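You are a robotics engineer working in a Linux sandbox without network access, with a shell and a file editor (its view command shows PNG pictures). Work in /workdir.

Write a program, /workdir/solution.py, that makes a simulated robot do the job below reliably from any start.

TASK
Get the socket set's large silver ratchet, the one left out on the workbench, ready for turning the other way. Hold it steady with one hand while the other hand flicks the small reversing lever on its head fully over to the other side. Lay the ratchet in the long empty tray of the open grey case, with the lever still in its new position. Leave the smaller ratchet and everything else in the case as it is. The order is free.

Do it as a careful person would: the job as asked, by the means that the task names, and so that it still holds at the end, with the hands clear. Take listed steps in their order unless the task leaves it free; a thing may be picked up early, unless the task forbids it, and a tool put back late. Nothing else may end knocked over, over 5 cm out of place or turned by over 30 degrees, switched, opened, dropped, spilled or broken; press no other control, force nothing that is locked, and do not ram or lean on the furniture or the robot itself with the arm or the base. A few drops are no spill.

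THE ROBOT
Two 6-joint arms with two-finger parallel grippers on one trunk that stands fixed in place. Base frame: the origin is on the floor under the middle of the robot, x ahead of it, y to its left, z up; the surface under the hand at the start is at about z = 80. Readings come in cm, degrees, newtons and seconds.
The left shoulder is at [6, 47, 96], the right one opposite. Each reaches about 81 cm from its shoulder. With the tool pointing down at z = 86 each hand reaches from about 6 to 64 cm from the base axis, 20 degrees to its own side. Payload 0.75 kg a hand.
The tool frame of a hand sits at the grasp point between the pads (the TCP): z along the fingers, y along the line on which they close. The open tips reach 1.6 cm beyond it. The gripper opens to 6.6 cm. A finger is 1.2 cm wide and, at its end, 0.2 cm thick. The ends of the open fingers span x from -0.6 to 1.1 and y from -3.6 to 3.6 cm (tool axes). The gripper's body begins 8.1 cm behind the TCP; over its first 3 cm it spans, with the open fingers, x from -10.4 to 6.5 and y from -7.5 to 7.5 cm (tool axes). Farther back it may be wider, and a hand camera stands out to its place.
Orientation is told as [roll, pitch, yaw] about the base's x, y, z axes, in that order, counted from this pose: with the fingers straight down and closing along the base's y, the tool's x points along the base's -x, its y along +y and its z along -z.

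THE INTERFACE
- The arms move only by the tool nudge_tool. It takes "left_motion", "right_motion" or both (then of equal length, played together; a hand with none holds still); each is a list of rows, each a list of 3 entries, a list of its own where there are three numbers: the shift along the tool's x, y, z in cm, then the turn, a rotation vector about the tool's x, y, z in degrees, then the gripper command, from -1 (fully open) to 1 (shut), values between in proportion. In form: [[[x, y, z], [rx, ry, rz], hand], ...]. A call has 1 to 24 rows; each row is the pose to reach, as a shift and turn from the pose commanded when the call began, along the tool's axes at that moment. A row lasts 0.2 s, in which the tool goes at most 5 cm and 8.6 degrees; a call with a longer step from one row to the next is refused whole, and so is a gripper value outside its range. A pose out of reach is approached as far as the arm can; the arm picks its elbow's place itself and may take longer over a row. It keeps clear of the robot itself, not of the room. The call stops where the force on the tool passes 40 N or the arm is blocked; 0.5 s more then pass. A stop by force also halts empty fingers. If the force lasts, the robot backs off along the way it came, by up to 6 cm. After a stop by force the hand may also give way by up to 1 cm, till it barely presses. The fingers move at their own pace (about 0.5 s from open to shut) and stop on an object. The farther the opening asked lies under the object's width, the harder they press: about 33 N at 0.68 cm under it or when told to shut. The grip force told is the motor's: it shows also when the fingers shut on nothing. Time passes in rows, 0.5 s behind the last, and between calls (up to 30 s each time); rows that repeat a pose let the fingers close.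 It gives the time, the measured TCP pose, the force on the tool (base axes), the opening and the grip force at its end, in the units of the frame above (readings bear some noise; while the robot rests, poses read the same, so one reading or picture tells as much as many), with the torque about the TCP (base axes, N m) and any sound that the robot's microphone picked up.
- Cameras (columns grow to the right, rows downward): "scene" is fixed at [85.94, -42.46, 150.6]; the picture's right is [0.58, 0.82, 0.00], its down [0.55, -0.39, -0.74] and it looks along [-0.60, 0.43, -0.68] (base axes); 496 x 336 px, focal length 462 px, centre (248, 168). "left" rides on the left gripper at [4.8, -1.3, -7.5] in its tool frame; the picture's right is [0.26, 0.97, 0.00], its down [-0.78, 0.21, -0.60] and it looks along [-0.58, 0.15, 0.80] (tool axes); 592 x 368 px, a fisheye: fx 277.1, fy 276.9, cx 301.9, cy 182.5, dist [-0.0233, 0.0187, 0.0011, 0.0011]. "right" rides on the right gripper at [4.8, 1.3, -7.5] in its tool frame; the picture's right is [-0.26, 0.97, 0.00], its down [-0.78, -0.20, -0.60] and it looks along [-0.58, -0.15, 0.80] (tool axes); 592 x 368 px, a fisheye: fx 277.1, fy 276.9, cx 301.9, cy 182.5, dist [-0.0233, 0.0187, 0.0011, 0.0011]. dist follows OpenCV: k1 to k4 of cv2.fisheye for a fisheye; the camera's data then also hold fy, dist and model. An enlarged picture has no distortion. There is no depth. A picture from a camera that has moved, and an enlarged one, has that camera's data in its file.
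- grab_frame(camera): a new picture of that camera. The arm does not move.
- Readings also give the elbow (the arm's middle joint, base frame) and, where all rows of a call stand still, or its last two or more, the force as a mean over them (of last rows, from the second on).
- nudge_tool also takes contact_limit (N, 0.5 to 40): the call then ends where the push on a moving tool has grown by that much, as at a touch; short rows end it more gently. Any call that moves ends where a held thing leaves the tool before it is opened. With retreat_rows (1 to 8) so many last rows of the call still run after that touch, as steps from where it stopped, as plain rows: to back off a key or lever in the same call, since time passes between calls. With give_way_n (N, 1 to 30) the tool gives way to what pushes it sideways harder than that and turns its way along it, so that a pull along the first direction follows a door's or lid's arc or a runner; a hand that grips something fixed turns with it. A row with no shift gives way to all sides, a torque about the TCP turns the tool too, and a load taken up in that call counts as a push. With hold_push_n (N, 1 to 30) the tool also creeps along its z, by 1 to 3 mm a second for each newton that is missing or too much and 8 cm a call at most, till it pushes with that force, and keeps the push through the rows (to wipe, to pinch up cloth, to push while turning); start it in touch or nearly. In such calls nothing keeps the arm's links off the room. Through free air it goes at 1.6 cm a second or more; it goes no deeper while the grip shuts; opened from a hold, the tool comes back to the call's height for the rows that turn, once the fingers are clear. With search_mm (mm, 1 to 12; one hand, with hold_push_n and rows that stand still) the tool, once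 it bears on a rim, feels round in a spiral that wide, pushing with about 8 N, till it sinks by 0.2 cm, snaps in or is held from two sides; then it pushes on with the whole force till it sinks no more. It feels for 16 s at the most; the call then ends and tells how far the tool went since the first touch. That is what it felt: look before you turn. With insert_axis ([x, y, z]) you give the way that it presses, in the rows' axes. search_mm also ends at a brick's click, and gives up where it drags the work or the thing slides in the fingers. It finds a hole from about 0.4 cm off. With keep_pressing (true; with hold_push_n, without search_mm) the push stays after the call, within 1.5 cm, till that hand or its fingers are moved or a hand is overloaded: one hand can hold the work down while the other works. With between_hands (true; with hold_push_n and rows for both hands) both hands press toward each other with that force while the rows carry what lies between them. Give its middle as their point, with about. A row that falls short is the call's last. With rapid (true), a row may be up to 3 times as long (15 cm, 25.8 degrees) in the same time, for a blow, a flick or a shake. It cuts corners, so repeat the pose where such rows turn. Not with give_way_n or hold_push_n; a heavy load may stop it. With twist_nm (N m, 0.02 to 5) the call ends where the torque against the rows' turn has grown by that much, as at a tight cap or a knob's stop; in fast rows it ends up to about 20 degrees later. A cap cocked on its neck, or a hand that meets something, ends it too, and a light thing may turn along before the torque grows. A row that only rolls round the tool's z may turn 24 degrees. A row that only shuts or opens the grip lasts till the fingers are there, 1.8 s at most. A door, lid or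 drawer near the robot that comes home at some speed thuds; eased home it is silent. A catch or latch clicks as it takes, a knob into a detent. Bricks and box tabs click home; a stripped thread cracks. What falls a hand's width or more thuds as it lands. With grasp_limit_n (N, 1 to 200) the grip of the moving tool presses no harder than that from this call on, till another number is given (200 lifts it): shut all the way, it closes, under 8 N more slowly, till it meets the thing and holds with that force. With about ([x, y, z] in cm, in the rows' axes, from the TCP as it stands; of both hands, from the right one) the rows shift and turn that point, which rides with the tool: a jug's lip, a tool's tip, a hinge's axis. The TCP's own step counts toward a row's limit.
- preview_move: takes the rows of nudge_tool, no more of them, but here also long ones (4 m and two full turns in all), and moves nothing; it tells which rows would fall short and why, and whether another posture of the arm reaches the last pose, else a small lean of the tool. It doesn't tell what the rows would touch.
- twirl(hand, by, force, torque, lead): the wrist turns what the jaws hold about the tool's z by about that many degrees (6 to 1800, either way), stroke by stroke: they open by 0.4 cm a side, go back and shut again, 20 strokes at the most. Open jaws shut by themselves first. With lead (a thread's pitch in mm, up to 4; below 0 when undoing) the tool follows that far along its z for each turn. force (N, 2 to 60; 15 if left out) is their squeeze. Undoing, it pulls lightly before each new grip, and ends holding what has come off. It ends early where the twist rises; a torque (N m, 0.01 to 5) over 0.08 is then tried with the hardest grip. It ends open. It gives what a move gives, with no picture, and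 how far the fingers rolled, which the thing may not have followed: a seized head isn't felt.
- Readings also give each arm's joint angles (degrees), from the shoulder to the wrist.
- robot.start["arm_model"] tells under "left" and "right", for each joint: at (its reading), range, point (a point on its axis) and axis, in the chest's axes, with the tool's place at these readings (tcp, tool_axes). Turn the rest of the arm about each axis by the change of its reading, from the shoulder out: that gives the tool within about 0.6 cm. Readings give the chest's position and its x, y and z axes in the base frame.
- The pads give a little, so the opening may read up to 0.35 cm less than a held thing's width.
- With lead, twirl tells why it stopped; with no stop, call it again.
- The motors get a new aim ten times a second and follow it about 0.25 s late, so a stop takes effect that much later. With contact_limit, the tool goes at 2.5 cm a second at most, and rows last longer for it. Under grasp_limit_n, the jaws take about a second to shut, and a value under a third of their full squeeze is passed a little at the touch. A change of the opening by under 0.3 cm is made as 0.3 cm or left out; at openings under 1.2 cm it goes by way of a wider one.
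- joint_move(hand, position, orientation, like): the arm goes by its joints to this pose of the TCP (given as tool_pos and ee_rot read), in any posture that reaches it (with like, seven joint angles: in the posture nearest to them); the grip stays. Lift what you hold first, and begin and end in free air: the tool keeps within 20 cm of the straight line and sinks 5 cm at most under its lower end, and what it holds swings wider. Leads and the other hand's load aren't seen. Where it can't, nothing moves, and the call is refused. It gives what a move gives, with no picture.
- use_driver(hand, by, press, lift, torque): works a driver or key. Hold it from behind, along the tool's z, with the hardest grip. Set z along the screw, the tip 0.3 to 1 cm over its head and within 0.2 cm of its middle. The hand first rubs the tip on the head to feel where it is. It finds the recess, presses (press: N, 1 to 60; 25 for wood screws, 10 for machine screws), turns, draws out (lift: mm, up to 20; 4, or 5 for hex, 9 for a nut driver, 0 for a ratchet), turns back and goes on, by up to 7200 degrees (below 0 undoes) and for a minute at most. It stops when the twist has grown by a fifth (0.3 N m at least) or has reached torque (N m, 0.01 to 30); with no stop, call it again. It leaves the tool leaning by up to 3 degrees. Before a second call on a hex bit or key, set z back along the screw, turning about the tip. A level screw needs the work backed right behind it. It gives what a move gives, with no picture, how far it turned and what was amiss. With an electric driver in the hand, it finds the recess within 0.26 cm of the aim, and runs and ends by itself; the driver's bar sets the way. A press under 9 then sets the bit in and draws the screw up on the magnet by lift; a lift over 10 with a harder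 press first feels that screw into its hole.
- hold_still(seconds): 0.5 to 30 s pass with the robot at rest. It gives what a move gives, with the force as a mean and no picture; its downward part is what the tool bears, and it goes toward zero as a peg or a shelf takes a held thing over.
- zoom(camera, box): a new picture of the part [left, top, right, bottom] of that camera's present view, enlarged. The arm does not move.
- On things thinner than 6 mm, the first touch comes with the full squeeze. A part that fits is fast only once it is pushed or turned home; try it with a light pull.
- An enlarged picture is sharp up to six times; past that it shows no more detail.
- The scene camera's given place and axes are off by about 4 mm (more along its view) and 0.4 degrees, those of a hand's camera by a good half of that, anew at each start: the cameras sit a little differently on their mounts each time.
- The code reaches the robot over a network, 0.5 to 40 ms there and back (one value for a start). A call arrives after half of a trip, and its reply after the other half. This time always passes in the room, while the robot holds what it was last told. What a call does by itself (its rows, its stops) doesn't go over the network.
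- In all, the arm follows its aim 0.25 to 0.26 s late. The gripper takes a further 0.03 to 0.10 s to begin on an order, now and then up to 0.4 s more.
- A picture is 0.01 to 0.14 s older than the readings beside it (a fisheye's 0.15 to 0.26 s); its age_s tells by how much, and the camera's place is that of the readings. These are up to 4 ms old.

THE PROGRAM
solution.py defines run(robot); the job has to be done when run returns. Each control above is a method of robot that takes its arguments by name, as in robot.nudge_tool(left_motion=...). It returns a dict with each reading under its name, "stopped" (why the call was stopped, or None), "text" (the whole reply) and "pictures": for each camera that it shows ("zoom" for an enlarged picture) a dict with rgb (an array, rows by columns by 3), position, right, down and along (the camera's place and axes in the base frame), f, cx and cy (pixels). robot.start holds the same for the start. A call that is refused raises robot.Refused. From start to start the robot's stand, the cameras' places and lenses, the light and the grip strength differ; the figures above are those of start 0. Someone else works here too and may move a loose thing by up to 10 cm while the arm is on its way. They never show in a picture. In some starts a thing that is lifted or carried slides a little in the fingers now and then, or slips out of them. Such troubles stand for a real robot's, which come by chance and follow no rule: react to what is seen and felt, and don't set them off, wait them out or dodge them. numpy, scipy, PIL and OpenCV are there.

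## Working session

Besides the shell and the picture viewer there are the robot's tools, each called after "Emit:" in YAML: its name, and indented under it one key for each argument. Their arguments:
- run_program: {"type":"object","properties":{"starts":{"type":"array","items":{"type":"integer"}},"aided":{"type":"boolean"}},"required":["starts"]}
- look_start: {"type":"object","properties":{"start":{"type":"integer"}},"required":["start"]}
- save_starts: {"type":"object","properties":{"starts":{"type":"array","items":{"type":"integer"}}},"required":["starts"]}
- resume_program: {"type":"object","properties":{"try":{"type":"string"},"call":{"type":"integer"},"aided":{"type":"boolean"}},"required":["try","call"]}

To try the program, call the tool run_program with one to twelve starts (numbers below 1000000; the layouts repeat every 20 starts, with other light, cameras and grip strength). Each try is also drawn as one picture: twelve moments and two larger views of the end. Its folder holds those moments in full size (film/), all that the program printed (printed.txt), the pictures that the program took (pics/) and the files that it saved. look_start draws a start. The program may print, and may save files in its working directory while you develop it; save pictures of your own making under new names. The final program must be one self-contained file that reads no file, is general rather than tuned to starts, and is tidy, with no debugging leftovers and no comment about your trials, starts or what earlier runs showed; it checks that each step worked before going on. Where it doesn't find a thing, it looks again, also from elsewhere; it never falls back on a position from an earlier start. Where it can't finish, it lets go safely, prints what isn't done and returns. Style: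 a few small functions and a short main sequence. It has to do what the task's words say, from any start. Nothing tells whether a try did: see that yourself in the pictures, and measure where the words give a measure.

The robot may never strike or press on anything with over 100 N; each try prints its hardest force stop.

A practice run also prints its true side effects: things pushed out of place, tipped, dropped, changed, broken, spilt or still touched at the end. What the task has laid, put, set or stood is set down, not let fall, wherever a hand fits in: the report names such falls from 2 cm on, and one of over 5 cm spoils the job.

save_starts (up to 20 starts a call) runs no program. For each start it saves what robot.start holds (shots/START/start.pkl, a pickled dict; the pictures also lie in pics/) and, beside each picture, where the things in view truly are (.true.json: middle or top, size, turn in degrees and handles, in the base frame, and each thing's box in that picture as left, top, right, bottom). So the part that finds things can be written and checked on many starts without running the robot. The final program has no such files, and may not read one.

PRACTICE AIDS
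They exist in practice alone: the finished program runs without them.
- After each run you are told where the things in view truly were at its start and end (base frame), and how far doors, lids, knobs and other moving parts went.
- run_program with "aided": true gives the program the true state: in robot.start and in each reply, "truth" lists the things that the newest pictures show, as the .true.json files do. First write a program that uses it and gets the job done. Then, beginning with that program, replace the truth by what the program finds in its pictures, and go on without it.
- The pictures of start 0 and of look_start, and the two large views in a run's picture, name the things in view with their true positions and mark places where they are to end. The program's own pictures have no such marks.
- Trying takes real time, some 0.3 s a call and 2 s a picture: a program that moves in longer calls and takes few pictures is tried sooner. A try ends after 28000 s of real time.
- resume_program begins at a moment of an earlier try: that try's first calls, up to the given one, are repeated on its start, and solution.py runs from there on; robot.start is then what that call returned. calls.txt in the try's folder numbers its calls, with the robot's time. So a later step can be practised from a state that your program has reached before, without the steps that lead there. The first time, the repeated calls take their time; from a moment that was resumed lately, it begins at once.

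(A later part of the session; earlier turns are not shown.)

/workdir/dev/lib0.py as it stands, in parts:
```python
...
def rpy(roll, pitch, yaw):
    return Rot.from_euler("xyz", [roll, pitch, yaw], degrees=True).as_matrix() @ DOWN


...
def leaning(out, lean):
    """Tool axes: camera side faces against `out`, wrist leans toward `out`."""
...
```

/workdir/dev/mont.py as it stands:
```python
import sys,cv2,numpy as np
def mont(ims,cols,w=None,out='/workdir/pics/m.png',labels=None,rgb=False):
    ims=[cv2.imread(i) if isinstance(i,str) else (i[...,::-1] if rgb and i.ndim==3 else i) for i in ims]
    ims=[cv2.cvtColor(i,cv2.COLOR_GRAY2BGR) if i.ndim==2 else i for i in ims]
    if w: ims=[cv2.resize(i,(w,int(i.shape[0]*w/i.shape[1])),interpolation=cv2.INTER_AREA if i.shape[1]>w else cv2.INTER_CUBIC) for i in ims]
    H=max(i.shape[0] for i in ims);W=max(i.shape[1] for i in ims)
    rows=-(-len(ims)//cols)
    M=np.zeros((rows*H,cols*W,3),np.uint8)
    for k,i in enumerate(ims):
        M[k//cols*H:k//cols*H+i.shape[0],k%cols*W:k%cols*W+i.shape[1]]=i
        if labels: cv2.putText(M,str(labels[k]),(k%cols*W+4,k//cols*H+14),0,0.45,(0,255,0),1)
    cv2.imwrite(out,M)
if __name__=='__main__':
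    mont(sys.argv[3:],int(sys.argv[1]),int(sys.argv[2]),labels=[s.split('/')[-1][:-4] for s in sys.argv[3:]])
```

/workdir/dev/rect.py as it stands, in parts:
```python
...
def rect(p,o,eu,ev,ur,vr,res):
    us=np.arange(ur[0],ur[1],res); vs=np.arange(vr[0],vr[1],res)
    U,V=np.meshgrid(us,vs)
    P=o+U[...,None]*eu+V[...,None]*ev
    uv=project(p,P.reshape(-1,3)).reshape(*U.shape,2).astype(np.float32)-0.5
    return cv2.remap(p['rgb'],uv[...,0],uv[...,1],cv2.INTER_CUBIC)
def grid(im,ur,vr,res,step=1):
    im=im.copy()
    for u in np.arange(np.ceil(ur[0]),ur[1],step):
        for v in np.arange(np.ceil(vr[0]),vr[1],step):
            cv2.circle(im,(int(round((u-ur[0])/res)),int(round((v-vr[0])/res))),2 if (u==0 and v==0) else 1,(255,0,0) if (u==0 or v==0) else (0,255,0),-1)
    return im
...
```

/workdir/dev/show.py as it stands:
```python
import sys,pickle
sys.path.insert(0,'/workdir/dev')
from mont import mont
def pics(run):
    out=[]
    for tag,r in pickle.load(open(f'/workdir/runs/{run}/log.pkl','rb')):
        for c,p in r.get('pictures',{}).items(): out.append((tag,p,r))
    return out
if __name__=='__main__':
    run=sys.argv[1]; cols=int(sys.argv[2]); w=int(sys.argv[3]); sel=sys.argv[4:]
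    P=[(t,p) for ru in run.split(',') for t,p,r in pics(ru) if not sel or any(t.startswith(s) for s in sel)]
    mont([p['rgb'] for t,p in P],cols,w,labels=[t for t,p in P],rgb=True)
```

Emit:
run_program:
  starts: [4]
  aided: true

```text
start 4: the program ran to its end; ended at 70 s after 88 calls; force stops 0; side effects: none; picture: runs/004_start4/film.png
truly, at the start (base frame, cm): large ratchet middle [39.5, -9.4, 81.3], turned -80.0 degrees; large ratchet reversing lever middle [38.3, -3.5, 82.5], turned to -24.0 degrees (shut -24.0, open 24.0); case parts tray top [61.9, -5.0, 80.8], turned -90.0 degrees; large ratchet release button middle [38.0, -1.2, 82.6], slid to -0.0 (shut 0.0, open 0.2); quarter drive socket middle [56.4, -26.8, 82.6], turned -21.0 degrees; quarter drive socket middle [57.9, -26.8, 82.6], turned -173.0 degrees; quarter drive socket middle [59.4, -26.8, 82.6], turned 159.0 degrees; quarter drive socket middle [60.9, -26.8, 82.6], turned -12.0 degrees; quarter drive socket middle [62.5, -26.8, 82.6], turned 81.0 degrees; quarter drive socket middle [64.2, -26.8, 82.6], turned 153.0 degrees; quarter drive socket middle [66.0, -26.8, 82.6], turned 87.0 degrees; quarter drive socket middle [56.4, 17.0, 82.6], turned 98.0 degrees; quarter drive socket middle [57.8, 17.0, 82.6], turned -9.0 degrees; quarter drive socket middle [67.9, -26.8, 82.6], turned -115.0 degrees; quarter drive socket middle [59.2, 17.0, 82.6], turned 36.0 degrees; quarter drive socket middle [70.0, -26.8, 82.6], turned 6.0 degrees
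truly, at the end (base frame, cm): large ratchet middle [39.5, -9.4, 81.3], turned -80.0 degrees; large ratchet reversing lever middle [38.3, -3.5, 82.5], turned to -24.0 degrees (shut -24.0, open 24.0); case parts tray top [61.9, -5.0, 80.8], turned -90.0 degrees; large ratchet release button middle [38.0, -1.2, 82.6], slid to -0.0 (shut 0.0, open 0.2); quarter drive socket middle [56.4, 17.0, 82.6], turned 98.0 degrees; quarter drive socket middle [57.8, 17.0, 82.6], turned -9.0 degrees; quarter drive socket middle [59.2, 17.0, 82.6], turned 36.0 degrees; quarter drive socket middle [60.7, 17.0, 82.6], turned -105.0 degrees; quarter drive socket middle [62.4, 17.0, 82.6], turned 90.0 degrees; quarter drive socket middle [64.1, 17.0, 82.6], turned 88.0 degrees; flange nut middle [61.0, 23.2, 82.3], turned -90.0 degrees; wide stud washer middle [61.0, 23.2, 81.9], turned -90.0 degrees; quarter drive socket middle [66.0, 17.0, 82.6], turned 89.0 degrees; socket set case middle [67.7, -5.0, 81.9], turned -90.0 degrees; quarter drive socket middle [67.9, 17.0, 82.6], turned -42.0 degrees; quarter drive socket middle [56.4, -26.8, 82.6], turned -21.0 degrees
truly, parts that move: large ratchet reversing lever turns from -24 (shut) to 24 (open) degrees: -24 at the start, -24 to -24 on the way, -24 at the end; large ratchet release button slides from 0 (shut) to 2 (open) mm: -0 at the start, -0 to -0 on the way, -0 at the end; bench parts drawer slides from 0 (shut) to 330 (open) mm: 0 at the start, 0 to 0 on the way, 0 at the end
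4.2, 0.0, 72.6, 8.7, 60.0, 147.4]
ax 0.6 [-5.23  1.14  7.08] [0.2, 15.4, 99.8] [-11.3, 16.8, -1.2] [51.3, 34.9, 0.0, 71.4, 8.7, 60.5, 147.6]
ax 0.9 [-4.97  1.1   7.06] [0.2, 15.4, 99.8] [-13.1, 16.7, -1.0] [51.5, 35.4, 0.0, 70.6, 8.7, 60.7, 147.9]
ax 1.2 [-4.74  1.06  7.03] [0.3, 15.4, 99.9] [-12.6, 17.4, -2.3] [51.7, 35.9, 0.0, 69.9, 8.6, 61.0, 148.1]
ax 1.5 [-4.39  1.03  6.99] [0.3, 15.3, 99.9] [-13.0, 17.2, -2.2] [51.9, 36.5, 0.0, 68.8, 8.5, 61.4, 148.5]
ax 1.2 [-4.38  1.04  6.98] [0.3, 15.3, 99.9] [4.9, -6.8, 4.0] [51.9, 36.5, 0.0, 68.8, 8.5, 61.5, 148.5]
ax 0.9 [-4.8   0.78  6.29] [0.7, 14.5, 99.9] [8.4, -12.0, 2.2] [51.9, 36.5, 0.0, 70.0, 8.5, 61.1, 148.4]
ax 0.6 [-5.12  0.86  5.86] [0.8, 14.2, 99.9] [12.0, -14.9, 0.8] [51.7, 36.5, 0.0, 70.8, 8.5, 60.7, 148.1]
ax 0.3 [-5.46  0.85  5.4 ] [1.0, 13.8, 99.9] [13.9, -17.8, -1.0] [51.5, 36.5, 0.0, 71.7, 8.6, 60.3, 147.8]
ax -0.0 [-5.79  0.85  5.25] [1.1, 13.6, 99.9] [13.7, -18.1, -2.1] [51.3, 36.1, 0.0, 72.7, 8.7, 60.0, 147.5]
ax -0.3 [-6.1   0.83  5.23] [1.1, 13.6, 99.9] [14.5, -18.2, -1.2] [51.2, 35.6, 0.0, 73.7, 8.7, 59.6, 147.2]
ax -0.6 [-6.39  0.83  5.3 ] [1.1, 13.7, 99.9] [14.2, -17.7, -2.6] [51.0, 35.0, 0.0, 74.6, 8.8, 59.2, 147.0]
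ax -0.9 [-6.69  0.8   5.23] [1.1, 13.7, 99.9] [13.3, -18.5, -2.2] [50.9, 34.5, 0.0, 75.6, 8.9, 58.7, 146.7]
ax -1.2 [-6.96  0.88  5.36] [1.1, 13.7, 100.0] [12.9, -18.4, -2.7] [50.6, 34.0, 0.0, 76.3, 9.0, 58.5, 146.4]
ax -1.5 [-7.3   0.78  5.37] [1.1, 13.7, 99.9] [13.1, -17.2, -1.7] [50.6, 33.4, 0.0, 77.4, 9.1, 58.1, 146.3]
ax -1.8 [-7.57  0.84  5.38] [1.1, 13.7, 99.9] [14.0, -18.3, -0.9] [50.3, 32.9, 0.0, 78.1, 9.2, 57.9, 145.9]
ax -2.1 [-7.95  0.8   5.4 ] [1.1, 13.7, 99.9] [13.4, -16.6, -2.2] [50.1, 32.3, 0.0, 79.2, 9.3, 57.4, 145.6]
ax -1.8 [-7.95  0.81  5.42] [1.1, 13.8, 99.9] [-2.1, 2.8, -5.3] [50.1, 32.3, 0.0, 79.2, 9.3, 57.4, 145.6]
ax -1.5 [-7.56  0.9   5.94] [0.9, 14.3, 100.0] [-6.0, 7.5, -4.8] [50.2, 32.2, 0.0, 78.3, 9.3, 57.7, 145.9]
ax -1.2 [-7.12  0.94  6.52] [0.6, 14.9, 99.9] [-8.8, 11.5, -3.9] [50.5, 32.2, 0.0, 77.1, 9.2, 58.2, 146.3]
ax -0.9 [-6.78  1.03  6.96] [0.3, 15.3, 99.9] [-10.3, 13.9, -2.2] [50.6, 32.3, 0.0, 76.3, 9.2, 58.5, 146.5]
ax -0.6 [-6.46  1.    7.04] [0.3, 15.4, 99.8] [-13.5, 16.1, -0.9] [50.8, 32.7, 0.0, 75.5, 9.1, 58.8, 146.7]
ax -0.3 [-6.19  1.05  7.07] [0.2, 15.4, 99.8] [-12.8, 15.7, -0.5] [50.9, 33.1, 0.0, 74.6, 9.0, 59.1, 146.9]
ax 0.0 [-5.97  0.99  7.11] [0.3, 15.4, 99.8] [-12.5, 16.2, -1.3] [51.1, 33.5, 0.0, 73.9, 8.9, 59.5, 147.1]
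```

```bash
cd /workdir; sed -n 9,56p runs/004_start4/printed.txt | awk 'NR%2==1 || NR>28 && NR<36' | cut -c1-140; python3 dev/show.py 004_start4 4 440 tipz
```

```text
z 0.3 [-5.58  1.07  6.91] [-0.1, 15.7, 99.9] [3.8, -3.6, 4.8] [51.3, 34.1, 0.0, 73.3, 8.7, 58.9, 147.5]
z 0.9 [-5.55  1.06  6.53] [-0.2, 15.9, 99.8] [1.7, -3.0, 5.9] [51.3, 34.2, 0.0, 73.8, 8.8, 58.1, 147.3]
z 1.5 [-5.58  1.07  6.07] [-0.2, 15.9, 99.9] [3.1, -3.5, 6.9] [51.3, 34.5, 0.0, 74.3, 8.8, 57.3, 147.2]
z 0.9 [-5.7   0.98  6.  ] [0.0, 15.5, 99.8] [-2.2, 1.2, 1.0] [51.3, 34.5, 0.0, 74.4, 8.8, 57.7, 147.2]
z 0.3 [-5.91  0.85  5.97] [0.4, 14.9, 99.8] [-8.1, 9.1, -2.7] [51.3, 34.5, 0.0, 74.3, 8.8, 58.5, 147.2]
z -0.3 [-5.96  0.8   6.16] [0.7, 14.5, 99.8] [-6.8, 7.7, -4.9] [51.3, 34.5, 0.0, 73.8, 8.8, 59.5, 147.2]
z -0.9 [-6.    0.78  6.42] [0.9, 14.2, 99.9] [-5.1, 6.2, -6.7] [51.3, 34.5, 0.0, 73.3, 8.8, 60.4, 147.4]
z -1.5 [-6.    0.76  6.71] [1.0, 14.0, 99.9] [-3.8, 5.0, -7.5] [51.3, 34.5, 0.0, 72.7, 8.7, 61.2, 147.6]
z -2.1 [-6.02  0.73  7.03] [1.2, 13.7, 99.9] [-2.1, 1.6, -9.3] [51.3, 34.4, 0.0, 72.1, 8.6, 62.2, 147.8]
z -1.5 [-5.89  0.84  7.09] [1.0, 14.1, 100.0] [4.3, -5.8, -2.4] [51.3, 34.4, 0.0, 72.1, 8.6, 61.8, 147.8]
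z -0.9 [-5.75  0.95  7.17] [0.6, 14.6, 99.9] [9.0, -11.1, 2.2] [51.2, 34.4, 0.0, 72.1, 8.6, 61.3, 147.7]
z -0.3 [-5.7   0.97  6.97] [0.4, 14.9, 99.9] [5.5, -5.7, 2.0] [51.2, 34.4, 0.0, 72.5, 8.6, 60.4, 147.6]
side 0.3 [-5.78  1.16  6.83] [0.3, 15.1, 99.7] [-4.1, 4.0, 0.1] [51.1, 34.4, 0.0, 72.8, 8.7, 59.9, 147.2]
side 0.9 [-5.83  1.65  7.11] [0.2, 15.3, 99.8] [-14.1, 15.6, -2.3] [50.5, 34.4, 0.0, 72.2, 8.8, 60.4, 146.7]
side 1.5 [-5.83  2.27  7.09] [0.2, 15.3, 99.8] [-13.2, 15.1, -1.5] [49.9, 35.1, 0.0, 71.1, 8.9, 60.9, 146.2]
side 1.2 [-5.82  2.28  7.1 ] [0.2, 15.3, 99.8] [-4.2, 5.1, 2.3] [49.9, 35.1, 0.0, 71.0, 8.9, 60.9, 146.2]
side 0.9 [-5.67  2.14  7.09] [0.1, 15.4, 99.7] [4.1, -4.3, 4.3] [50.1, 35.1, 0.0, 71.1, 8.9, 60.8, 146.3]
side 0.6 [-5.74  1.72  6.68] [0.4, 15.1, 99.8] [8.2, -8.6, 3.0] [50.5, 35.1, 0.0, 71.8, 8.9, 60.4, 146.6]
side 0.3 [-5.78  1.37  6.35] [0.6, 14.8, 99.8] [8.2, -10.1, 2.1] [50.8, 35.1, 0.0, 72.5, 8.9, 60.0, 146.9]
side -0.0 [-5.81  1.07  6.13] [0.8, 14.5, 99.9] [8.4, -7.9, 0.5] [51.1, 35.1, 0.0, 72.9, 8.9, 59.9, 147.1]
side -0.3 [-5.91  0.75  5.74] [0.9, 14.2, 99.9] [12.7, -15.1, 0.0] [51.3, 35.1, 0.0, 73.6, 8.9, 59.5, 147.4]
side -0.9 [-5.88  0.19  5.48] [1.1, 13.9, 100.0] [14.7, -17.0, -1.2] [51.9, 35.1, 0.0, 74.2, 8.7, 59.2, 148.0]
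side -1.5 [-5.84 -0.46  5.34] [1.1, 13.8, 100.0] [14.1, -17.8, -1.5] [52.6, 34.7, 0.0, 75.1, 8.6, 58.7, 148.7]
side -2.1 [-5.91 -1.05  5.31] [1.1, 13.7, 100.0] [14.0, -18.1, -2.8] [53.2, 34.1, 0.0, 76.2, 8.4, 58.1, 149.2]
side -1.5 [-6.01 -0.83  5.34] [1.0, 13.8, 100.0] [-0.9, 1.1, -6.9] [52.9, 34.0, 0.0, 76.2, 8.5, 58.2, 149.0]
side -0.9 [-5.98 -0.17  5.87] [0.7, 14.2, 99.9] [-7.6, 8.2, -5.3] [52.3, 34.0, 0.0, 75.3, 8.5, 58.6, 148.4]
side -0.3 [-5.9   0.49  6.47] [0.5, 14.7, 99.9] [-9.7, 10.9, -4.1] [51.7, 34.0, 0.0, 74.2, 8.6, 59.3, 147.8]
```

View /workdir/pics/m.png

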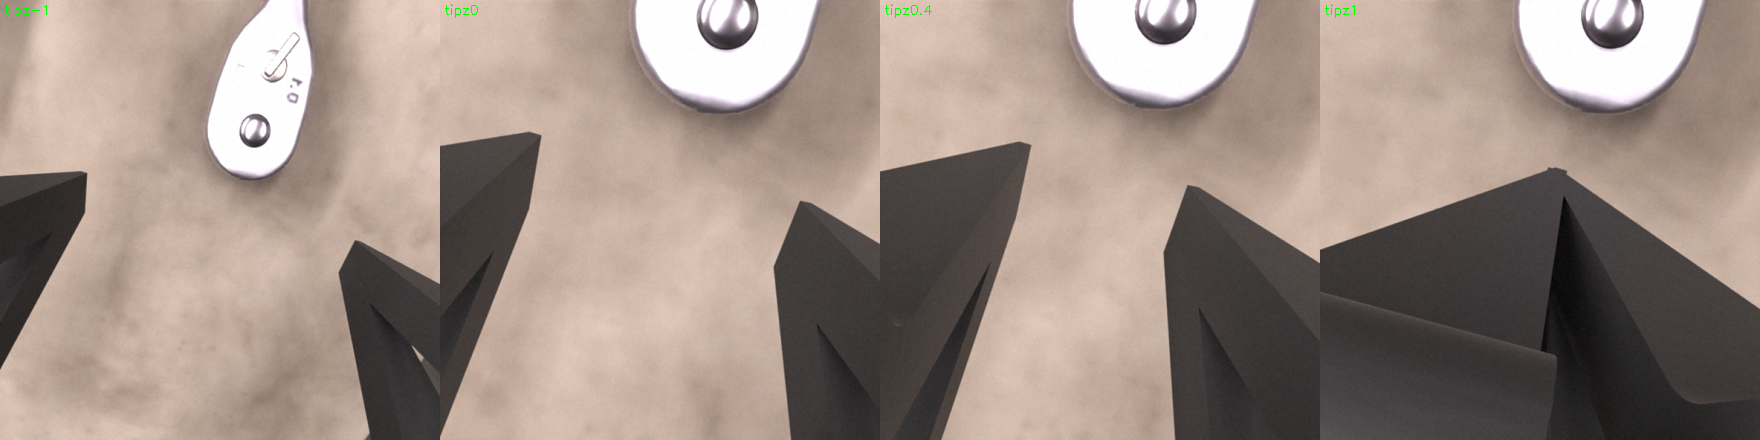

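```bash
cd /workdir; cat > dev/kin.py <<'E'
import sys; sys.path.insert(0,'/workdir/dev')
from lib0 import *
J=[0,1,3,4,5,6]
class Kin:
    def __init__(s,start,hand):
        m=start['arm_model'][hand]
        s.at=np.array(m['at'])[J]; s.pt=np.array(m['point'])[J]+start['chest position']; s.ax=np.array(m['axis'])[J]
        s.ax/=np.linalg.norm(s.ax,axis=1)[:,None]
        s.tcp=np.array(m['tcp'])+start['chest position']; s.R=Rot.from_matrix(np.array(m['tool_axes']).T).as_matrix()
    def fk(s,q):
        R=np.eye(3);t=np.zeros(3);ps=[];ax=[]
        for p,a,d in zip(s.pt,s.ax,np.radians(q-s.at)):
            ps.append(R@p+t);ax.append(R@a)
            Q=Rot.from_rotvec(a*d).as_matrix(); t=t+R@(p-Q@p); R=R@Q
        P=R@s.tcp+t
        Jm=np.r_[np.cross(ax,P-np.array(ps)).T,np.array(ax).T]
        return P,R@s.R,Jm
    def ik(s,P,R,q):
        q=np.array(q,float)
        for _ in range(30):
            p,r,Jm=s.fk(q)
            e=np.r_[P-p,Rot.from_matrix(R@r.T).as_rotvec()]
            if np.abs(e).max()<1e-6:break
            q+=np.degrees(np.linalg.solve(Jm,e))
        return q
if __name__=='__main__':
    import matplotlib; matplotlib.use('Agg')
E
cat > dev/a1.py <<'E'
from kin import *
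np.set_printoptions(precision=2,suppress=True,linewidth=200)
st=pickle.load(open('/workdir/shots/4/start.pkl','rb'))
k=Kin(st,'left')
log=pickle.load(open('/workdir/runs/004_start4/log.pkl','rb'))
steps=[(t,r) for t,r in log if t.startswith('step')]
# replay the command
a=np.radians(-80); ax=np.array([np.cos(a),np.sin(a),0]); lev=np.array([38.4,-3.3,82.4]); side=np.cross([0,0,1],ax)
def pose(r): return np.array(r['left_tool_pos']),rpy(*r['left_ee_rot'])
C,CR=pose(st); last=st
aims=[([24,24,102],leaning(-ax,0)),(lev+[0,6,12],leaning(-ax,15)),(lev+[0,6,7],leaning(-ax,15))]
mv=[r for t,r in log if t=='move left']
for (P,R),r in zip(aims,mv):
    p,Rm=pose(last)
    C=C+CR@(Rm.T@(np.array(P)-p)); CR=CR@(Rm.T@R); last=r
R=leaning(-ax,15)
S=([0.3]*5+[-0.3]*12+[0.3]*7)
T=[];E=[]
for i,(t,r) in enumerate(steps):
    d=[np.array([0,0,-1.]),side,ax][i//24]*S[i%24]
    C=C+CR@(R.T@d)
    qr=np.array(r['left_joint angles'])[J]
    q=k.ik(*pose(r),qr); c=k.ik(C,CR,qr)
    Jm=k.fk(q)[2].copy(); Jm[:3]/=100
    tau=Jm.T@np.r_[r['left_wrist_force'],r['left_torque']]
    T.append(tau);E.append(c-q)
    if i%2==0 or i>60: print(t.ljust(15),'q-qr',q-qr,'c-q',c-q,'tau',tau)
T=np.array(T);E=np.array(E)
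for j in range(6):
    A=np.polyfit(E[:,j],T[:,j],1); print(j,A,np.std(T[:,j]-np.polyval(A,E[:,j])),E[:,j].min(),E[:,j].max())
E
cd dev; python3 a1.py
```

```text
step z 0.3      q-qr [-0.03 -0.05  0.03 -0.02  0.09  0.05] c-q [ 0.01  0.33  0.38 -0.08  0.04 -0.07] tau [-0.47 -2.68 -2.76 -0.06 -0.93 -0.04]
step z 0.9      q-qr [-0.02  0.01  0.05 -0.01  0.01  0.01] c-q [ 0.    0.57  0.36 -0.12  0.03  0.  ] tau [ 0.26 -3.13 -2.57  0.16 -0.56 -0.02]
step z 1.5      q-qr [-0.04 -0.03  0.01  0.04  0.09  0.07] c-q [ 0.02  0.72  0.37 -0.08 -0.12 -0.11] tau [-0.19 -3.79 -3.28  0.09 -0.87 -0.03]
step z 0.9      q-qr [-0.02  0.01 -0.1   0.01  0.11  0.01] c-q [ 0.    0.27 -0.09 -0.13  0.34  0.11] tau [ 0.53 -0.68  0.04  0.09  0.11 -0.01]
step z 0.3      q-qr [-0.03 -0.03  0.02  0.02  0.05 -0.01] c-q [ 0.01 -0.1  -0.61 -0.23  0.48  0.28] tau [ 0.64  2.04  4.05 -0.07  2.13 -0.03]
step z -0.3     q-qr [-0.03  0.02 -0.02  0.02  0.04  0.06] c-q [ 0.01 -0.53 -0.6  -0.31  0.4   0.37] tau [ 0.49  3.1   4.21 -0.09  1.86  0.01]
step z -0.9     q-qr [-0.04  0.   -0.05 -0.04  0.03  0.05] c-q [ 0.02 -0.87 -0.62 -0.32  0.41  0.33] tau [ 0.21  3.86  4.1  -0.13  1.46  0.02]
step z -1.5     q-qr [-0.02 -0.06  0.05 -0.02  0.01 -0.01] c-q [-0.   -1.15 -0.71 -0.32  0.56  0.35] tau [ 0.02  4.18  3.88 -0.16  1.17  0.03]
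step z -2.1     q-qr [-0.01  0.01  0.02  0.03  0.02 -0.08] c-q [-0.02 -1.45 -0.68 -0.34  0.48  0.37] tau [ 0.4   4.88  3.4  -0.07  0.5  -0.01]
step z -1.5     q-qr [-0.05 -0.01 -0.02  0.07  0.02 -0.04] c-q [ 0.02 -1.11 -0.04 -0.3  -0.05  0.17] tau [ 0.01  1.17 -0.89  0.1  -0.98  0.01]
step z -0.9     q-qr [ 0.05 -0.09  0.05  0.01 -0.09 -0.02] c-q [ 0.03 -0.68  0.48 -0.17 -0.36  0.1 ] tau [-0.39 -1.83 -4.41  0.1  -2.58  0.01]
step z -0.3     q-qr [ 0.07 -0.08  0.09  0.03  0.    0.03] c-q [ 0.01 -0.32  0.59 -0.12 -0.47 -0.01] tau [-0.56 -1.25 -2.5  -0.15 -1.26 -0.02]
step side 0.3   q-qr [-0.08 -0.08  0.1   0.09  0.04 -0.12] c-q [-0.04  0.16  0.03 -0.19 -0.19  0.19] tau [ 0.56  0.31  1.55 -0.06  1.1  -0.07]
step side 0.9   q-qr [ 0.02 -0.02  0.07  0.08 -0.06  0.02] c-q [-0.13  0.7  -0.41 -0.16 -0.05 -0.02] tau [ 1.04  2.29  6.28 -0.17  3.85 -0.03]
step side 1.5   q-qr [ 0.01 -0.08  0.08  0.09 -0.03 -0.06] c-q [-0.1   0.68 -0.41 -0.17 -0.03  0.01] tau [ 0.68  1.81  5.72 -0.22  3.63 -0.  ]
step side 0.9   q-qr [ 0.04  0.01 -0.06  0.02 -0.04  0.  ] c-q [ 0.25 -0.03  0.83 -0.21 -0.47  0.4 ] tau [-0.31 -2.44 -2.74  0.09 -1.01 -0.02]
step side 0.3   q-qr [-0.03 -0.01 -0.05  0.06  0.06 -0.09] c-q [ 0.21 -0.61  0.49 -0.35 -0.31  0.46] tau [-0.26 -1.77 -4.05  0.22 -2.28 -0.01]
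step side -0.3  q-qr [ 0.04 -0.03  0.01 -0.08  0.   -0.02] c-q [ 0.24 -1.17  0.35 -0.33 -0.28  0.46] tau [-0.71 -1.2  -5.37  0.17 -3.5   0.  ]
step side -0.9  q-qr [ 0.   -0.1   0.01  0.03  0.04  0.01] c-q [ 0.28 -1.67  0.75 -0.35 -0.53  0.42] tau [-1.08 -0.82 -5.84  0.04 -4.   -0.02]
step side -1.5  q-qr [ 0.   -0.09  0.07 -0.04 -0.03  0.  ] c-q [ 0.19 -1.84  0.75 -0.3  -0.44  0.33] tau [-0.77 -0.74 -5.91  0.13 -4.06  0.03]
step side -2.1  q-qr [-0.02 -0.06  0.03  0.01  0.09  0.08] c-q [ 0.23 -1.8   0.62 -0.28 -0.44  0.37] tau [-0.7  -0.01 -5.54  0.13 -3.98  0.  ]
step side -1.5  q-qr [ 0.02 -0.04  0.11 -0.07 -0.12  0.02] c-q [-0.13 -1.19 -0.39 -0.17  0.15  0.01] tau [ 0.02  3.55  2.36 -0.19  0.26 -0.01]
step side -0.9  q-qr [-0.   -0.08  0.07 -0.04  0.05  0.01] c-q [-0.11 -0.6  -0.41 -0.08  0.07  0.02] tau [ 0.79  3.4   4.66 -0.13  2.07 -0.03]
step side -0.3  q-qr [-0.06 -0.05  0.01  0.02  0.04  0.04] c-q [-0.06 -0.05 -0.25 -0.13 -0.11  0.  ] tau [ 0.79  2.94  5.19 -0.14  2.68 -0.02]
step ax 0.3     q-qr [ 0.02  0.02 -0.    0.01  0.07  0.05] c-q [ 0.13  0.5  -0.09 -0.24 -0.21  0.35] tau [ 0.2   2.07  6.11 -0.36  3.79 -0.05]
step ax 0.9     q-qr [ 0.01 -0.04  0.06 -0.07  0.03 -0.02] c-q [ 0.26  0.44 -0.08 -0.31 -0.08  0.42] tau [ 0.47  1.63  5.86 -0.15  3.86 -0.03]
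step ax 1.5     q-qr [-0.02  0.   -0.05 -0.02  0.16  0.01] c-q [ 0.2   0.42 -0.16 -0.31 -0.09  0.27] tau [ 0.29  2.32  6.25 -0.19  3.94  0.02]
step ax 0.9     q-qr [ 0.01  0.02 -0.03 -0.01  0.12 -0.02] c-q [-0.14 -0.72  0.61 -0.16 -0.57 -0.09] tau [ 0.11 -1.91 -4.42  0.29 -2.55  0.  ]
step ax 0.3     q-qr [ 0.02 -0.04  0.05 -0.01  0.04 -0.06] c-q [-0.08 -1.74  0.76 -0.11 -0.47  0.06] tau [-0.43 -0.96 -5.83  0.12 -4.04 -0.02]
step ax -0.3    q-qr [-0.01 -0.04 -0.03  0.02 -0.    0.03] c-q [-0.08 -1.9   0.71 -0.09 -0.48  0.07] tau [-0.49 -0.91 -6.05  0.1  -4.12 -0.02]
step ax -0.9    q-qr [-0.02 -0.05  0.05  0.04 -0.01 -0.01] c-q [-0.1  -1.83  0.54 -0.15 -0.3   0.1 ] tau [ 0.18 -0.35 -5.69  0.27 -3.98 -0.02]
step ax -1.2    q-qr [ 0.05 -0.03 -0.05 -0.03  0.1   0.14] c-q [-0.05 -1.85  0.83 -0.11 -0.55 -0.  ] tau [ 0.4  -0.03 -5.45  0.28 -3.9  -0.06]
step ax -1.5    q-qr [-0.04 -0.09 -0.01 -0.04  0.05 -0.06] c-q [-0.13 -1.7   0.56 -0.12 -0.45  0.04] tau [-0.08 -0.51 -5.58  0.21 -3.79 -0.02]
step ax -1.8    q-qr [ 0.05  0.   -0.01 -0.06 -0.01  0.05] c-q [-0.09 -1.79  0.73 -0.11 -0.53  0.07] tau [-0.08 -1.04 -6.29  0.24 -4.09 -0.03]
step ax -2.1    q-qr [ 0.06 -0.07  0.03 -0.07  0.06  0.06] c-q [-0.08 -1.61  0.44 -0.12 -0.42  0.1 ] tau [-0.31 -0.24 -5.44  0.11 -3.74 -0.05]
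step ax -1.8    q-qr [ 0.03 -0.12  0.09  0.   -0.03 -0.01] c-q [ 0.13 -1.07 -0.48 -0.28  0.    0.43] tau [ 0.01  3.01  2.67 -0.26  0.8  -0.03]
step ax -1.5    q-qr [ 0.05 -0.   -0.02 -0.01  0.09  0.04] c-q [ 0.18 -0.59 -0.33 -0.34 -0.09  0.34] tau [ 0.15  2.94  4.07 -0.19  1.72 -0.03]
step ax -1.2    q-qr [-0.06 -0.03  0.16  0.06 -0.05 -0.13] c-q [ 0.17 -0.06 -0.18 -0.4  -0.1   0.37] tau [ 0.06  2.77  5.17 -0.25  2.63  0.01]
step ax -0.9    q-qr [-0.03 -0.06  0.02 -0.09 -0.02 -0.01] c-q [ 0.21  0.39 -0.13 -0.32 -0.09  0.3 ] tau [-0.02  1.98  5.35 -0.28  3.09 -0.02]
step ax -0.6    q-qr [-0.04 -0.03 -0.07  0.01  0.04 -0.06] c-q [ 0.18  0.47 -0.14 -0.4  -0.09  0.4 ] tau [ 0.73  1.53  5.97 -0.09  3.8  -0.04]
step ax -0.3    q-qr [-0.01  0.03 -0.03 -0.06  0.07  0.01] c-q [ 0.22  0.53 -0.19 -0.31 -0.05  0.39] tau [ 0.51  1.25  5.57 -0.09  3.61  0.01]
step ax 0.0     q-qr [-0.06 -0.03 -0.01  0.07  0.03 -0.02] c-q [ 0.24  0.71 -0.44 -0.41 -0.05  0.47] tau [ 0.27  1.69  5.86 -0.24  3.68 -0.02]
0 [-1.59  0.1 ] 0.47560519082270064 -0.1957912771432646 0.27969769717585535
1 [-0.01  0.58] 2.1591343355708257 -1.9178352821805262 0.7233007835433582
2 [-8.29  0.99] 2.193504011530104 -0.7060560992380118 0.88954178828034
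3 [0.48 0.08] 0.16314639387552504 -0.41403508627725216 -0.04982377502214952
4 [5.53 0.58] 2.186449346240938 -0.5738377609629381 0.559776327553827
5 [ 0.03 -0.02] 0.025096397648166676 -0.11112978703488352 0.46804292596365826
```

```bash
cd /workdir/dev; cat > a2.py <<'E'
from rect import *
import json
def tr(s):
    d={}
    for c in ['scene','left','right']:
        for t in json.load(open(f'/workdir/shots/{s}/pics/000_{c}.true.json'))['things']: d.setdefault(t['name'],t)
    return d
if __name__=='__main__':
    ims=[]
    for s in [0,1,2,3,5,10,13,14,15,16,17,18]:
        p=pickle.load(open(f'/workdir/shots/{s}/start.pkl','rb'))['pictures']['scene']
        o=np.array(tr(s)['case parts tray']['top']);o[2]=83.9
        ims.append(grid(rect(p,o,np.array([0,1.,0]),np.array([1.,0,0]),(-30,30),(-15,15),0.1),(-30,30),(-15,15),0.1,5))
    mont(ims,3,rgb=True)
E
python3 a2.py
```

```text
(no output)
```

View /workdir/pics/m.png

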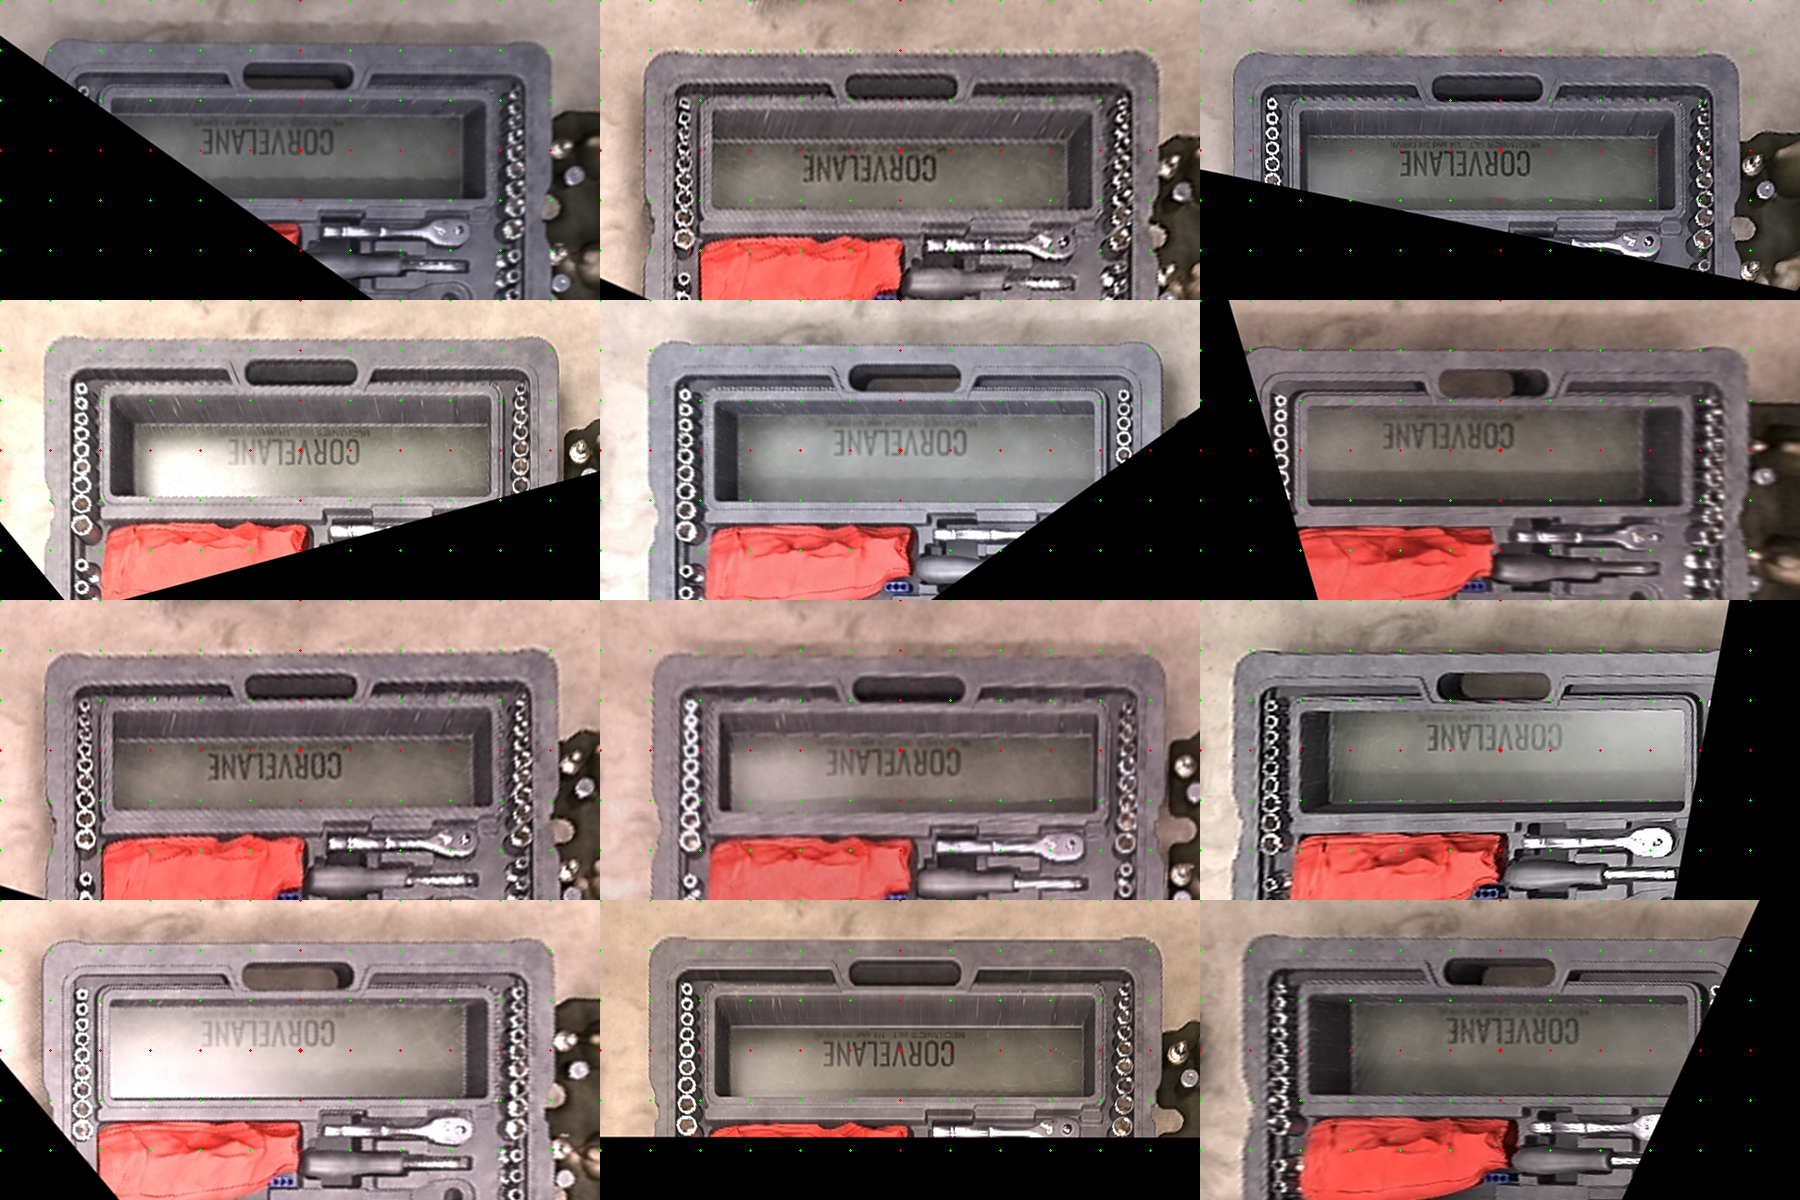

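```bash
cd /workdir/dev; cat > a3.py <<'E'
from rect import *
np.set_printoptions(precision=2,suppress=True,linewidth=200)
a=np.radians(-80); t=np.radians(3.3)
eu=np.array([np.cos(a)*np.cos(t),np.sin(a)*np.cos(t),-np.sin(t)]); ev=np.array([np.sin(a),-np.cos(a),0])
ims=[]
for run,o,tg in (('003_start2',[38.4,1.7,82.4],'leftz4'),('003_start15',[38.4,-3.3,82.4],'leftz4'),('004_start4',[38.4,-3.3,82.4],'tipz-1'),('003_start15',[38.4,-3.3,82.4],'scene_h')):
    for tag,p,r in pics(run):
        if tag==tg: ims.append(grid(rect(p,np.array(o),eu,ev,(-4.5,4.5),(-2.5,2.5),0.01),(-4.5,4.5),(-2.5,2.5),0.01,0.5))
mont(ims,2,rgb=True)
# fingertip corners
for run in ('004_start4','003_start2','003_start15'):
  for tag,p,r in pics(run):
    if tag in ('tipz0','tipz0.4','tipz-1','leftz4'):
        g=cv2.GaussianBlur(p['rgb'].mean(2),(0,0),1); m=(g<95).astype(np.uint8)
        P,R=np.array(r['left_tool_pos']),rpy(*r['left_ee_rot']); w=r['left_gripper_width']
        for c in cv2.findContours(m,cv2.RETR_EXTERNAL,cv2.CHAIN_APPROX_NONE)[0]:
            if cv2.contourArea(c)<5000: continue
            q=cv2.approxPolyDP(c,2,True)[:,0]+0.5
            q=q[(q>3).all(1)&(q<588).all(1)]
            d=((q[:,:1]-p['cx'])/p['f']*p['right']+(q[:,1:]-p['cy'])/p['f']*p['down']+p['along'])@R
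            o=(p['position']-P)@R
            X=o+d*((1.6-o[2])/d[:,2:])
            print(run,tag,w,o,[x[:2] for x in X])
E
python3 a3.py
```

```text
Traceback (most recent call last):
  File "/workdir/dev/a3.py", line 15, in <module>
    P,R=np.array(r['left_tool_pos']),rpy(*r['left_ee_rot']); w=r['left_gripper_width']
                 ~^^^^^^^^^^^^^^^^^
KeyError: 'left_tool_pos'
```

View /workdir/pics/m.png

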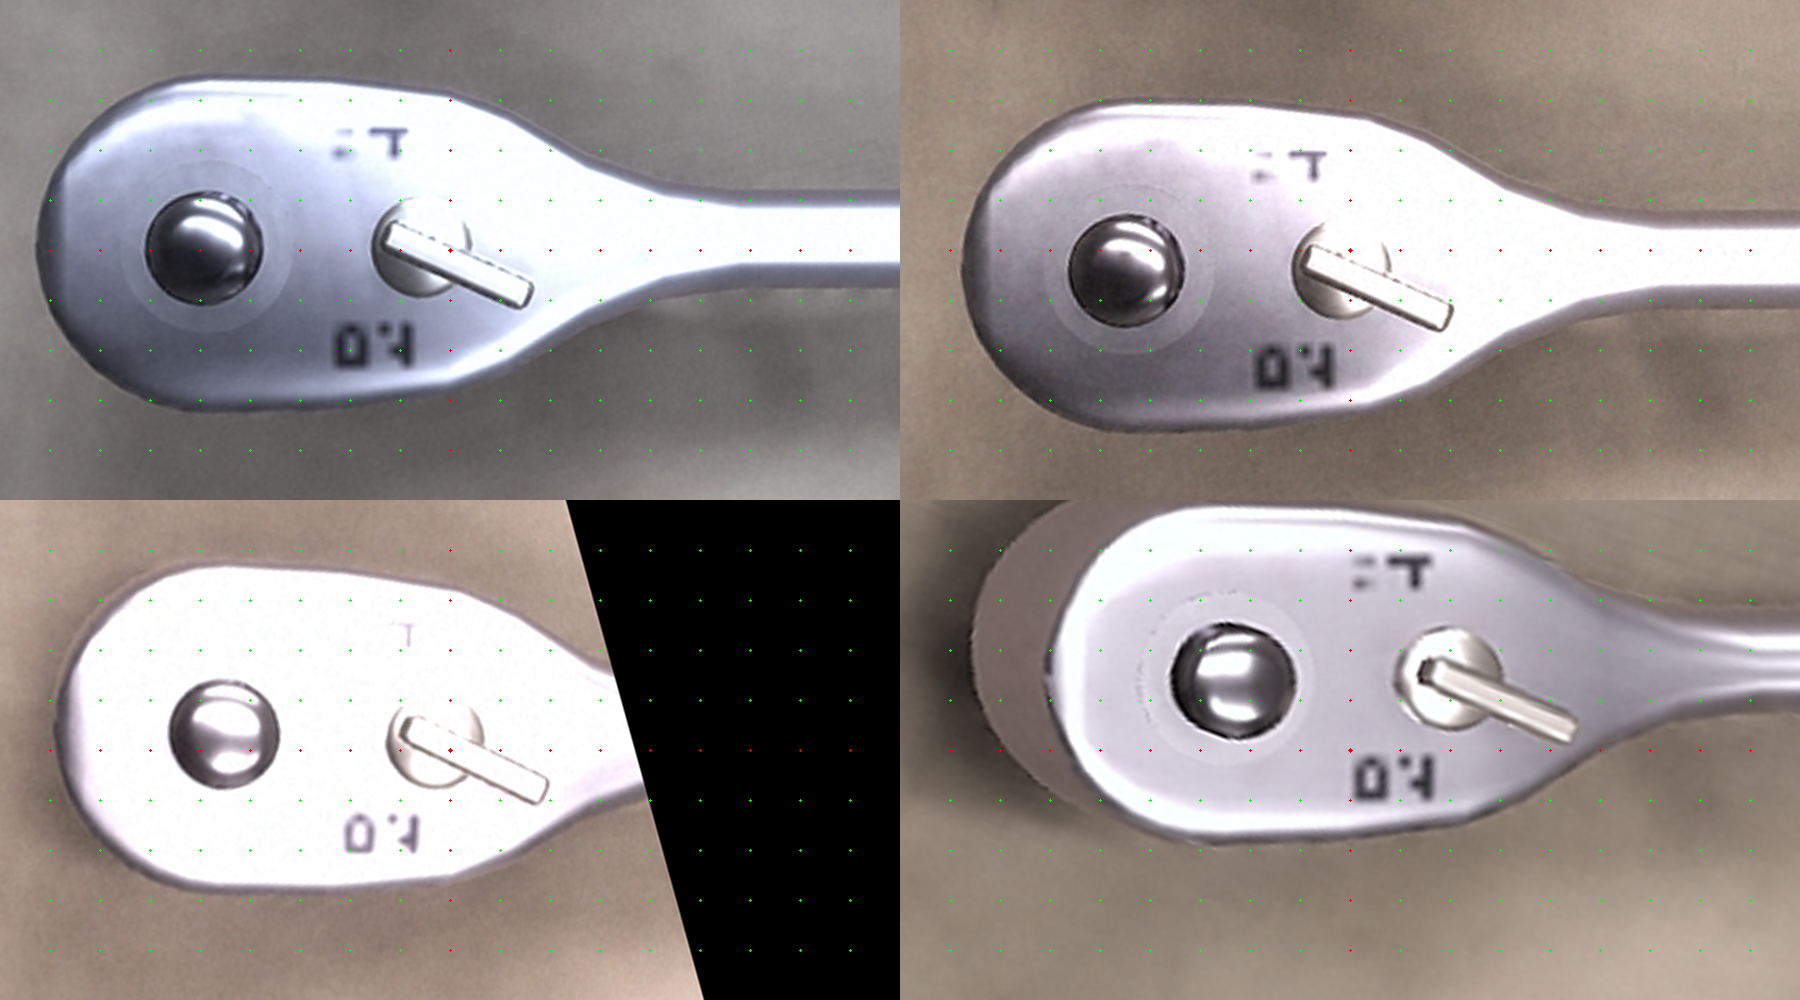

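```bash
cd /workdir/dev; python3 - <<'E'
import re
s=open('show.py').read()
s=s.replace("""        for c,p in r.get('pictures',{}).items(): out.append((tag,p,r))""","""        if 'left_tool_pos' in r: last=r
        for c,p in r.get('pictures',{}).items(): out.append((tag,p,last))""").replace("    out=[]\n","    out=[];last=None\n")
open('show.py','w').write(s)
E
python3 a3.py | sed 's/array//g'; python3 -c "
import pickle
for t,r in pickle.load(open('/workdir/runs/004_start4/log.pkl','rb'))[5:7]: print(t,list(r.keys()),r['text'][:300])"
```

```text
004_start4 tipz-1 6.61 [ 4.82 -1.23 -7.5 ] [([0.86, 3.21]), ([-0.16,  3.23]), ([-6.19,  7.16])]
004_start4 tipz-1 6.61 [ 4.82 -1.23 -7.5 ] [([ 0.9 , -3.37]), ([ 0.89, -3.55]), ([-0.07, -3.35])]
004_start4 tipz0 3.3 [ 4.82 -1.23 -7.5 ] [([0.87, 1.57]), ([-0.09,  1.56]), ([0.87, 1.72])]
004_start4 tipz0 3.3 [ 4.82 -1.23 -7.5 ] [([ 0.89, -1.86]), ([-0.1 , -1.71]), ([ 0.88, -1.72])]
004_start4 tipz0.4 1.99 [ 4.86 -1.26 -7.54] [([0.9 , 0.89]), ([-0.08,  0.88]), ([0.9 , 1.05])]
004_start4 tipz0.4 1.99 [ 4.86 -1.26 -7.54] [([ 0.92, -1.13]), ([ 0.91, -1.29]), ([-0.08, -1.1 ])]
003_start2 leftz4 6.6 [ 4.78 -1.33 -7.54] [([0.63, 3.37]), ([-0.43,  3.38]), ([-2.63,  7.02]), ([-2.57,  7.01]), ([0.62, 3.58])]
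003_start2 leftz4 6.6 [ 4.78 -1.33 -7.54] [([1.18, 0.34]), ([1.05, 0.26]), ([0.81, 0.33]), ([-0.01,  0.8 ]), ([-0.58,  1.01]), ([-1.65,  1.17]), ([-2.93,  1.28]), ([-3.29,  1.16]), ([-2.87,  0.93]), ([-2.47,  0.84]), ([-2.38,  0.75]), ([-2.45,  0.59]), ([-2.96,  0.71]), ([-3.55,  0.61]), ([-4.  ,  0.73]), ([-4.38,  0.63]), ([-4.56,  0.49]), ([-4.68, -0.35]), ([-4.62, -0.64]), ([-4.34, -0.94]), ([-4.7 , -0.58]), ([-4.9 ,  0.09]), ([-4.72,  0.64]), ([-4.23,  1.11]), ([-3.46,  1.43]), ([-3.5 ,  1.54]), ([-3.65,  1.58]), ([-3.76,  1.89]), ([-3.44,  2.01]), ([-3.47,  2.13]), ([-3.28,  2.26]), ([-3.47,  2.63]), ([-3.45,  2.81]), ([-3.08,  3.  ]), ([-2.72,  2.98]), ([-2.4,  2.7]), ([-1.91,  2.61]), ([-1.84,  2.38]), ([-1.97,  2.41]), ([-1.92,  2.28]), ([-2.13,  2.2 ]), ([-1.98,  2.15]), ([-1.88,  1.91]), ([-1.59,  1.9 ]), ([-1.39,  1.75]), ([-1.33,  1.79]), ([-1.28,  1.58]), ([-1.09,  1.62]), ([-1.15,  1.69]), ([-1.05,  1.61]), ([-0.87,  1.63]), ([-0.4 ,  1.53]), ([-0.12,  1.39]), ([-0.1 ,  1.28]), ([0.2 , 1.18]), ([0.36, 1.2 ]), ([0.67, 1.13]), ([0.68, 1.09]), ([0.58, 1.11]), ([0.74, 1.03]), ([0.72, 0.95]), ([0.78, 0.87]), ([0.74, 0.79]), ([0.81, 0.69]), ([0.82, 0.56])]
003_start2 leftz4 6.6 [ 4.78 -1.33 -7.54] [([ 0.66, -3.49]), ([ 0.61, -3.74]), ([-0.38, -3.44]), ([ 0.42, -3.44])]
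003_start15 leftz4 6.6 [ 4.87 -1.26 -7.48] [([0.58, 3.51]), ([-0.38,  3.51]), ([0.59, 3.71])]
003_start15 leftz4 6.6 [ 4.87 -1.26 -7.48] [([ 0.62, -3.19]), ([ 0.61, -3.37]), ([-0.38, -3.17])]
tips-1 ['stopped', 'text', 'taken', 'truth', 'pictures'] taken
tipz-1 ['stopped', 'text', '2.00 times; it has an f, cx and cy of its own', 'truth', 'pictures'] 2.00 times; it has an f, cx and cy of its own
```

```bash
cd /workdir/dev; cat > a4.py <<'E'
from rect import *
from scipy.optimize import least_squares
np.set_printoptions(precision=3,suppress=True,linewidth=200)
# slopes of the finger's edges
data=[]
for tag,p,r in pics('004_start4'):
    if tag in ('tipz0','tipz0.4','tipz-1'):
        g=cv2.GaussianBlur(p['rgb'].mean(2),(0,0),1); m=(g<115).astype(np.uint8)
        P,R=np.array(r['left_tool_pos']),rpy(*r['left_ee_rot']); w=r['left_gripper_width']
        for c in cv2.findContours(m,cv2.RETR_EXTERNAL,cv2.CHAIN_APPROX_NONE)[0]:
            if cv2.contourArea(c)<9000: continue
            q=c[:,0]+0.5
            q=q[(q>3).all(1)&(q<588).all(1)]
            d=((q[:,:1]-p['cx'])/p['f']*p['right']+(q[:,1:]-p['cy'])/p['f']*p['down']+p['along'])@R
            o=(p['position']-P)@R+[-0.23,0.07,0]
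            X=(o+d*((1.6-o[2])/d[:,2:]))[:,:2]
            s=np.sign(X[:,1].mean())
            X=X[np.hypot(X[:,0]-0.2,X[:,1]-s*w/2)<2.2]
            data.append((X,o,s,w))
def poly(a,s,w):
    x0,x1,t,sx,ox,oy,y0=a
    return np.array([[x1+ox*2.5,s*(w/2+y0+t+oy*2.5),-0.9],[x1,s*(w/2+y0+t),1.6],[x1,s*(w/2+y0),1.6],[x0,s*(w/2+y0),1.6],[x0-sx*2.5,s*(w/2+y0),-0.9]])
def res(a):
    out=[]
    for X,o,s,w in data:
        Q=poly(a,s,w); Q=(o+(Q-o)*((1.6-o[2])/(Q[:,2:]-o[2])))[:,:2]
        D=[]
        for A,B in zip(Q[:-1],Q[1:]):
            t=np.clip((X-A)@(B-A)/((B-A)@(B-A)),0,1); D.append(np.linalg.norm(X-A-t[:,None]*(B-A),axis=1))
        out.append(np.min(D,0))
    return np.concatenate(out)
r=least_squares(res,[-0.35,0.65,0.17,0.1,0.1,0.2,0],loss='soft_l1',f_scale=0.02); print(r.x,np.median(r.fun),np.percentile(r.fun,90))
E
python3 a4.py
```

```text
[-0.441  0.659  0.148  0.122  0.123  0.663  0.014] 0.020029984728649024 0.06024632365098919
```

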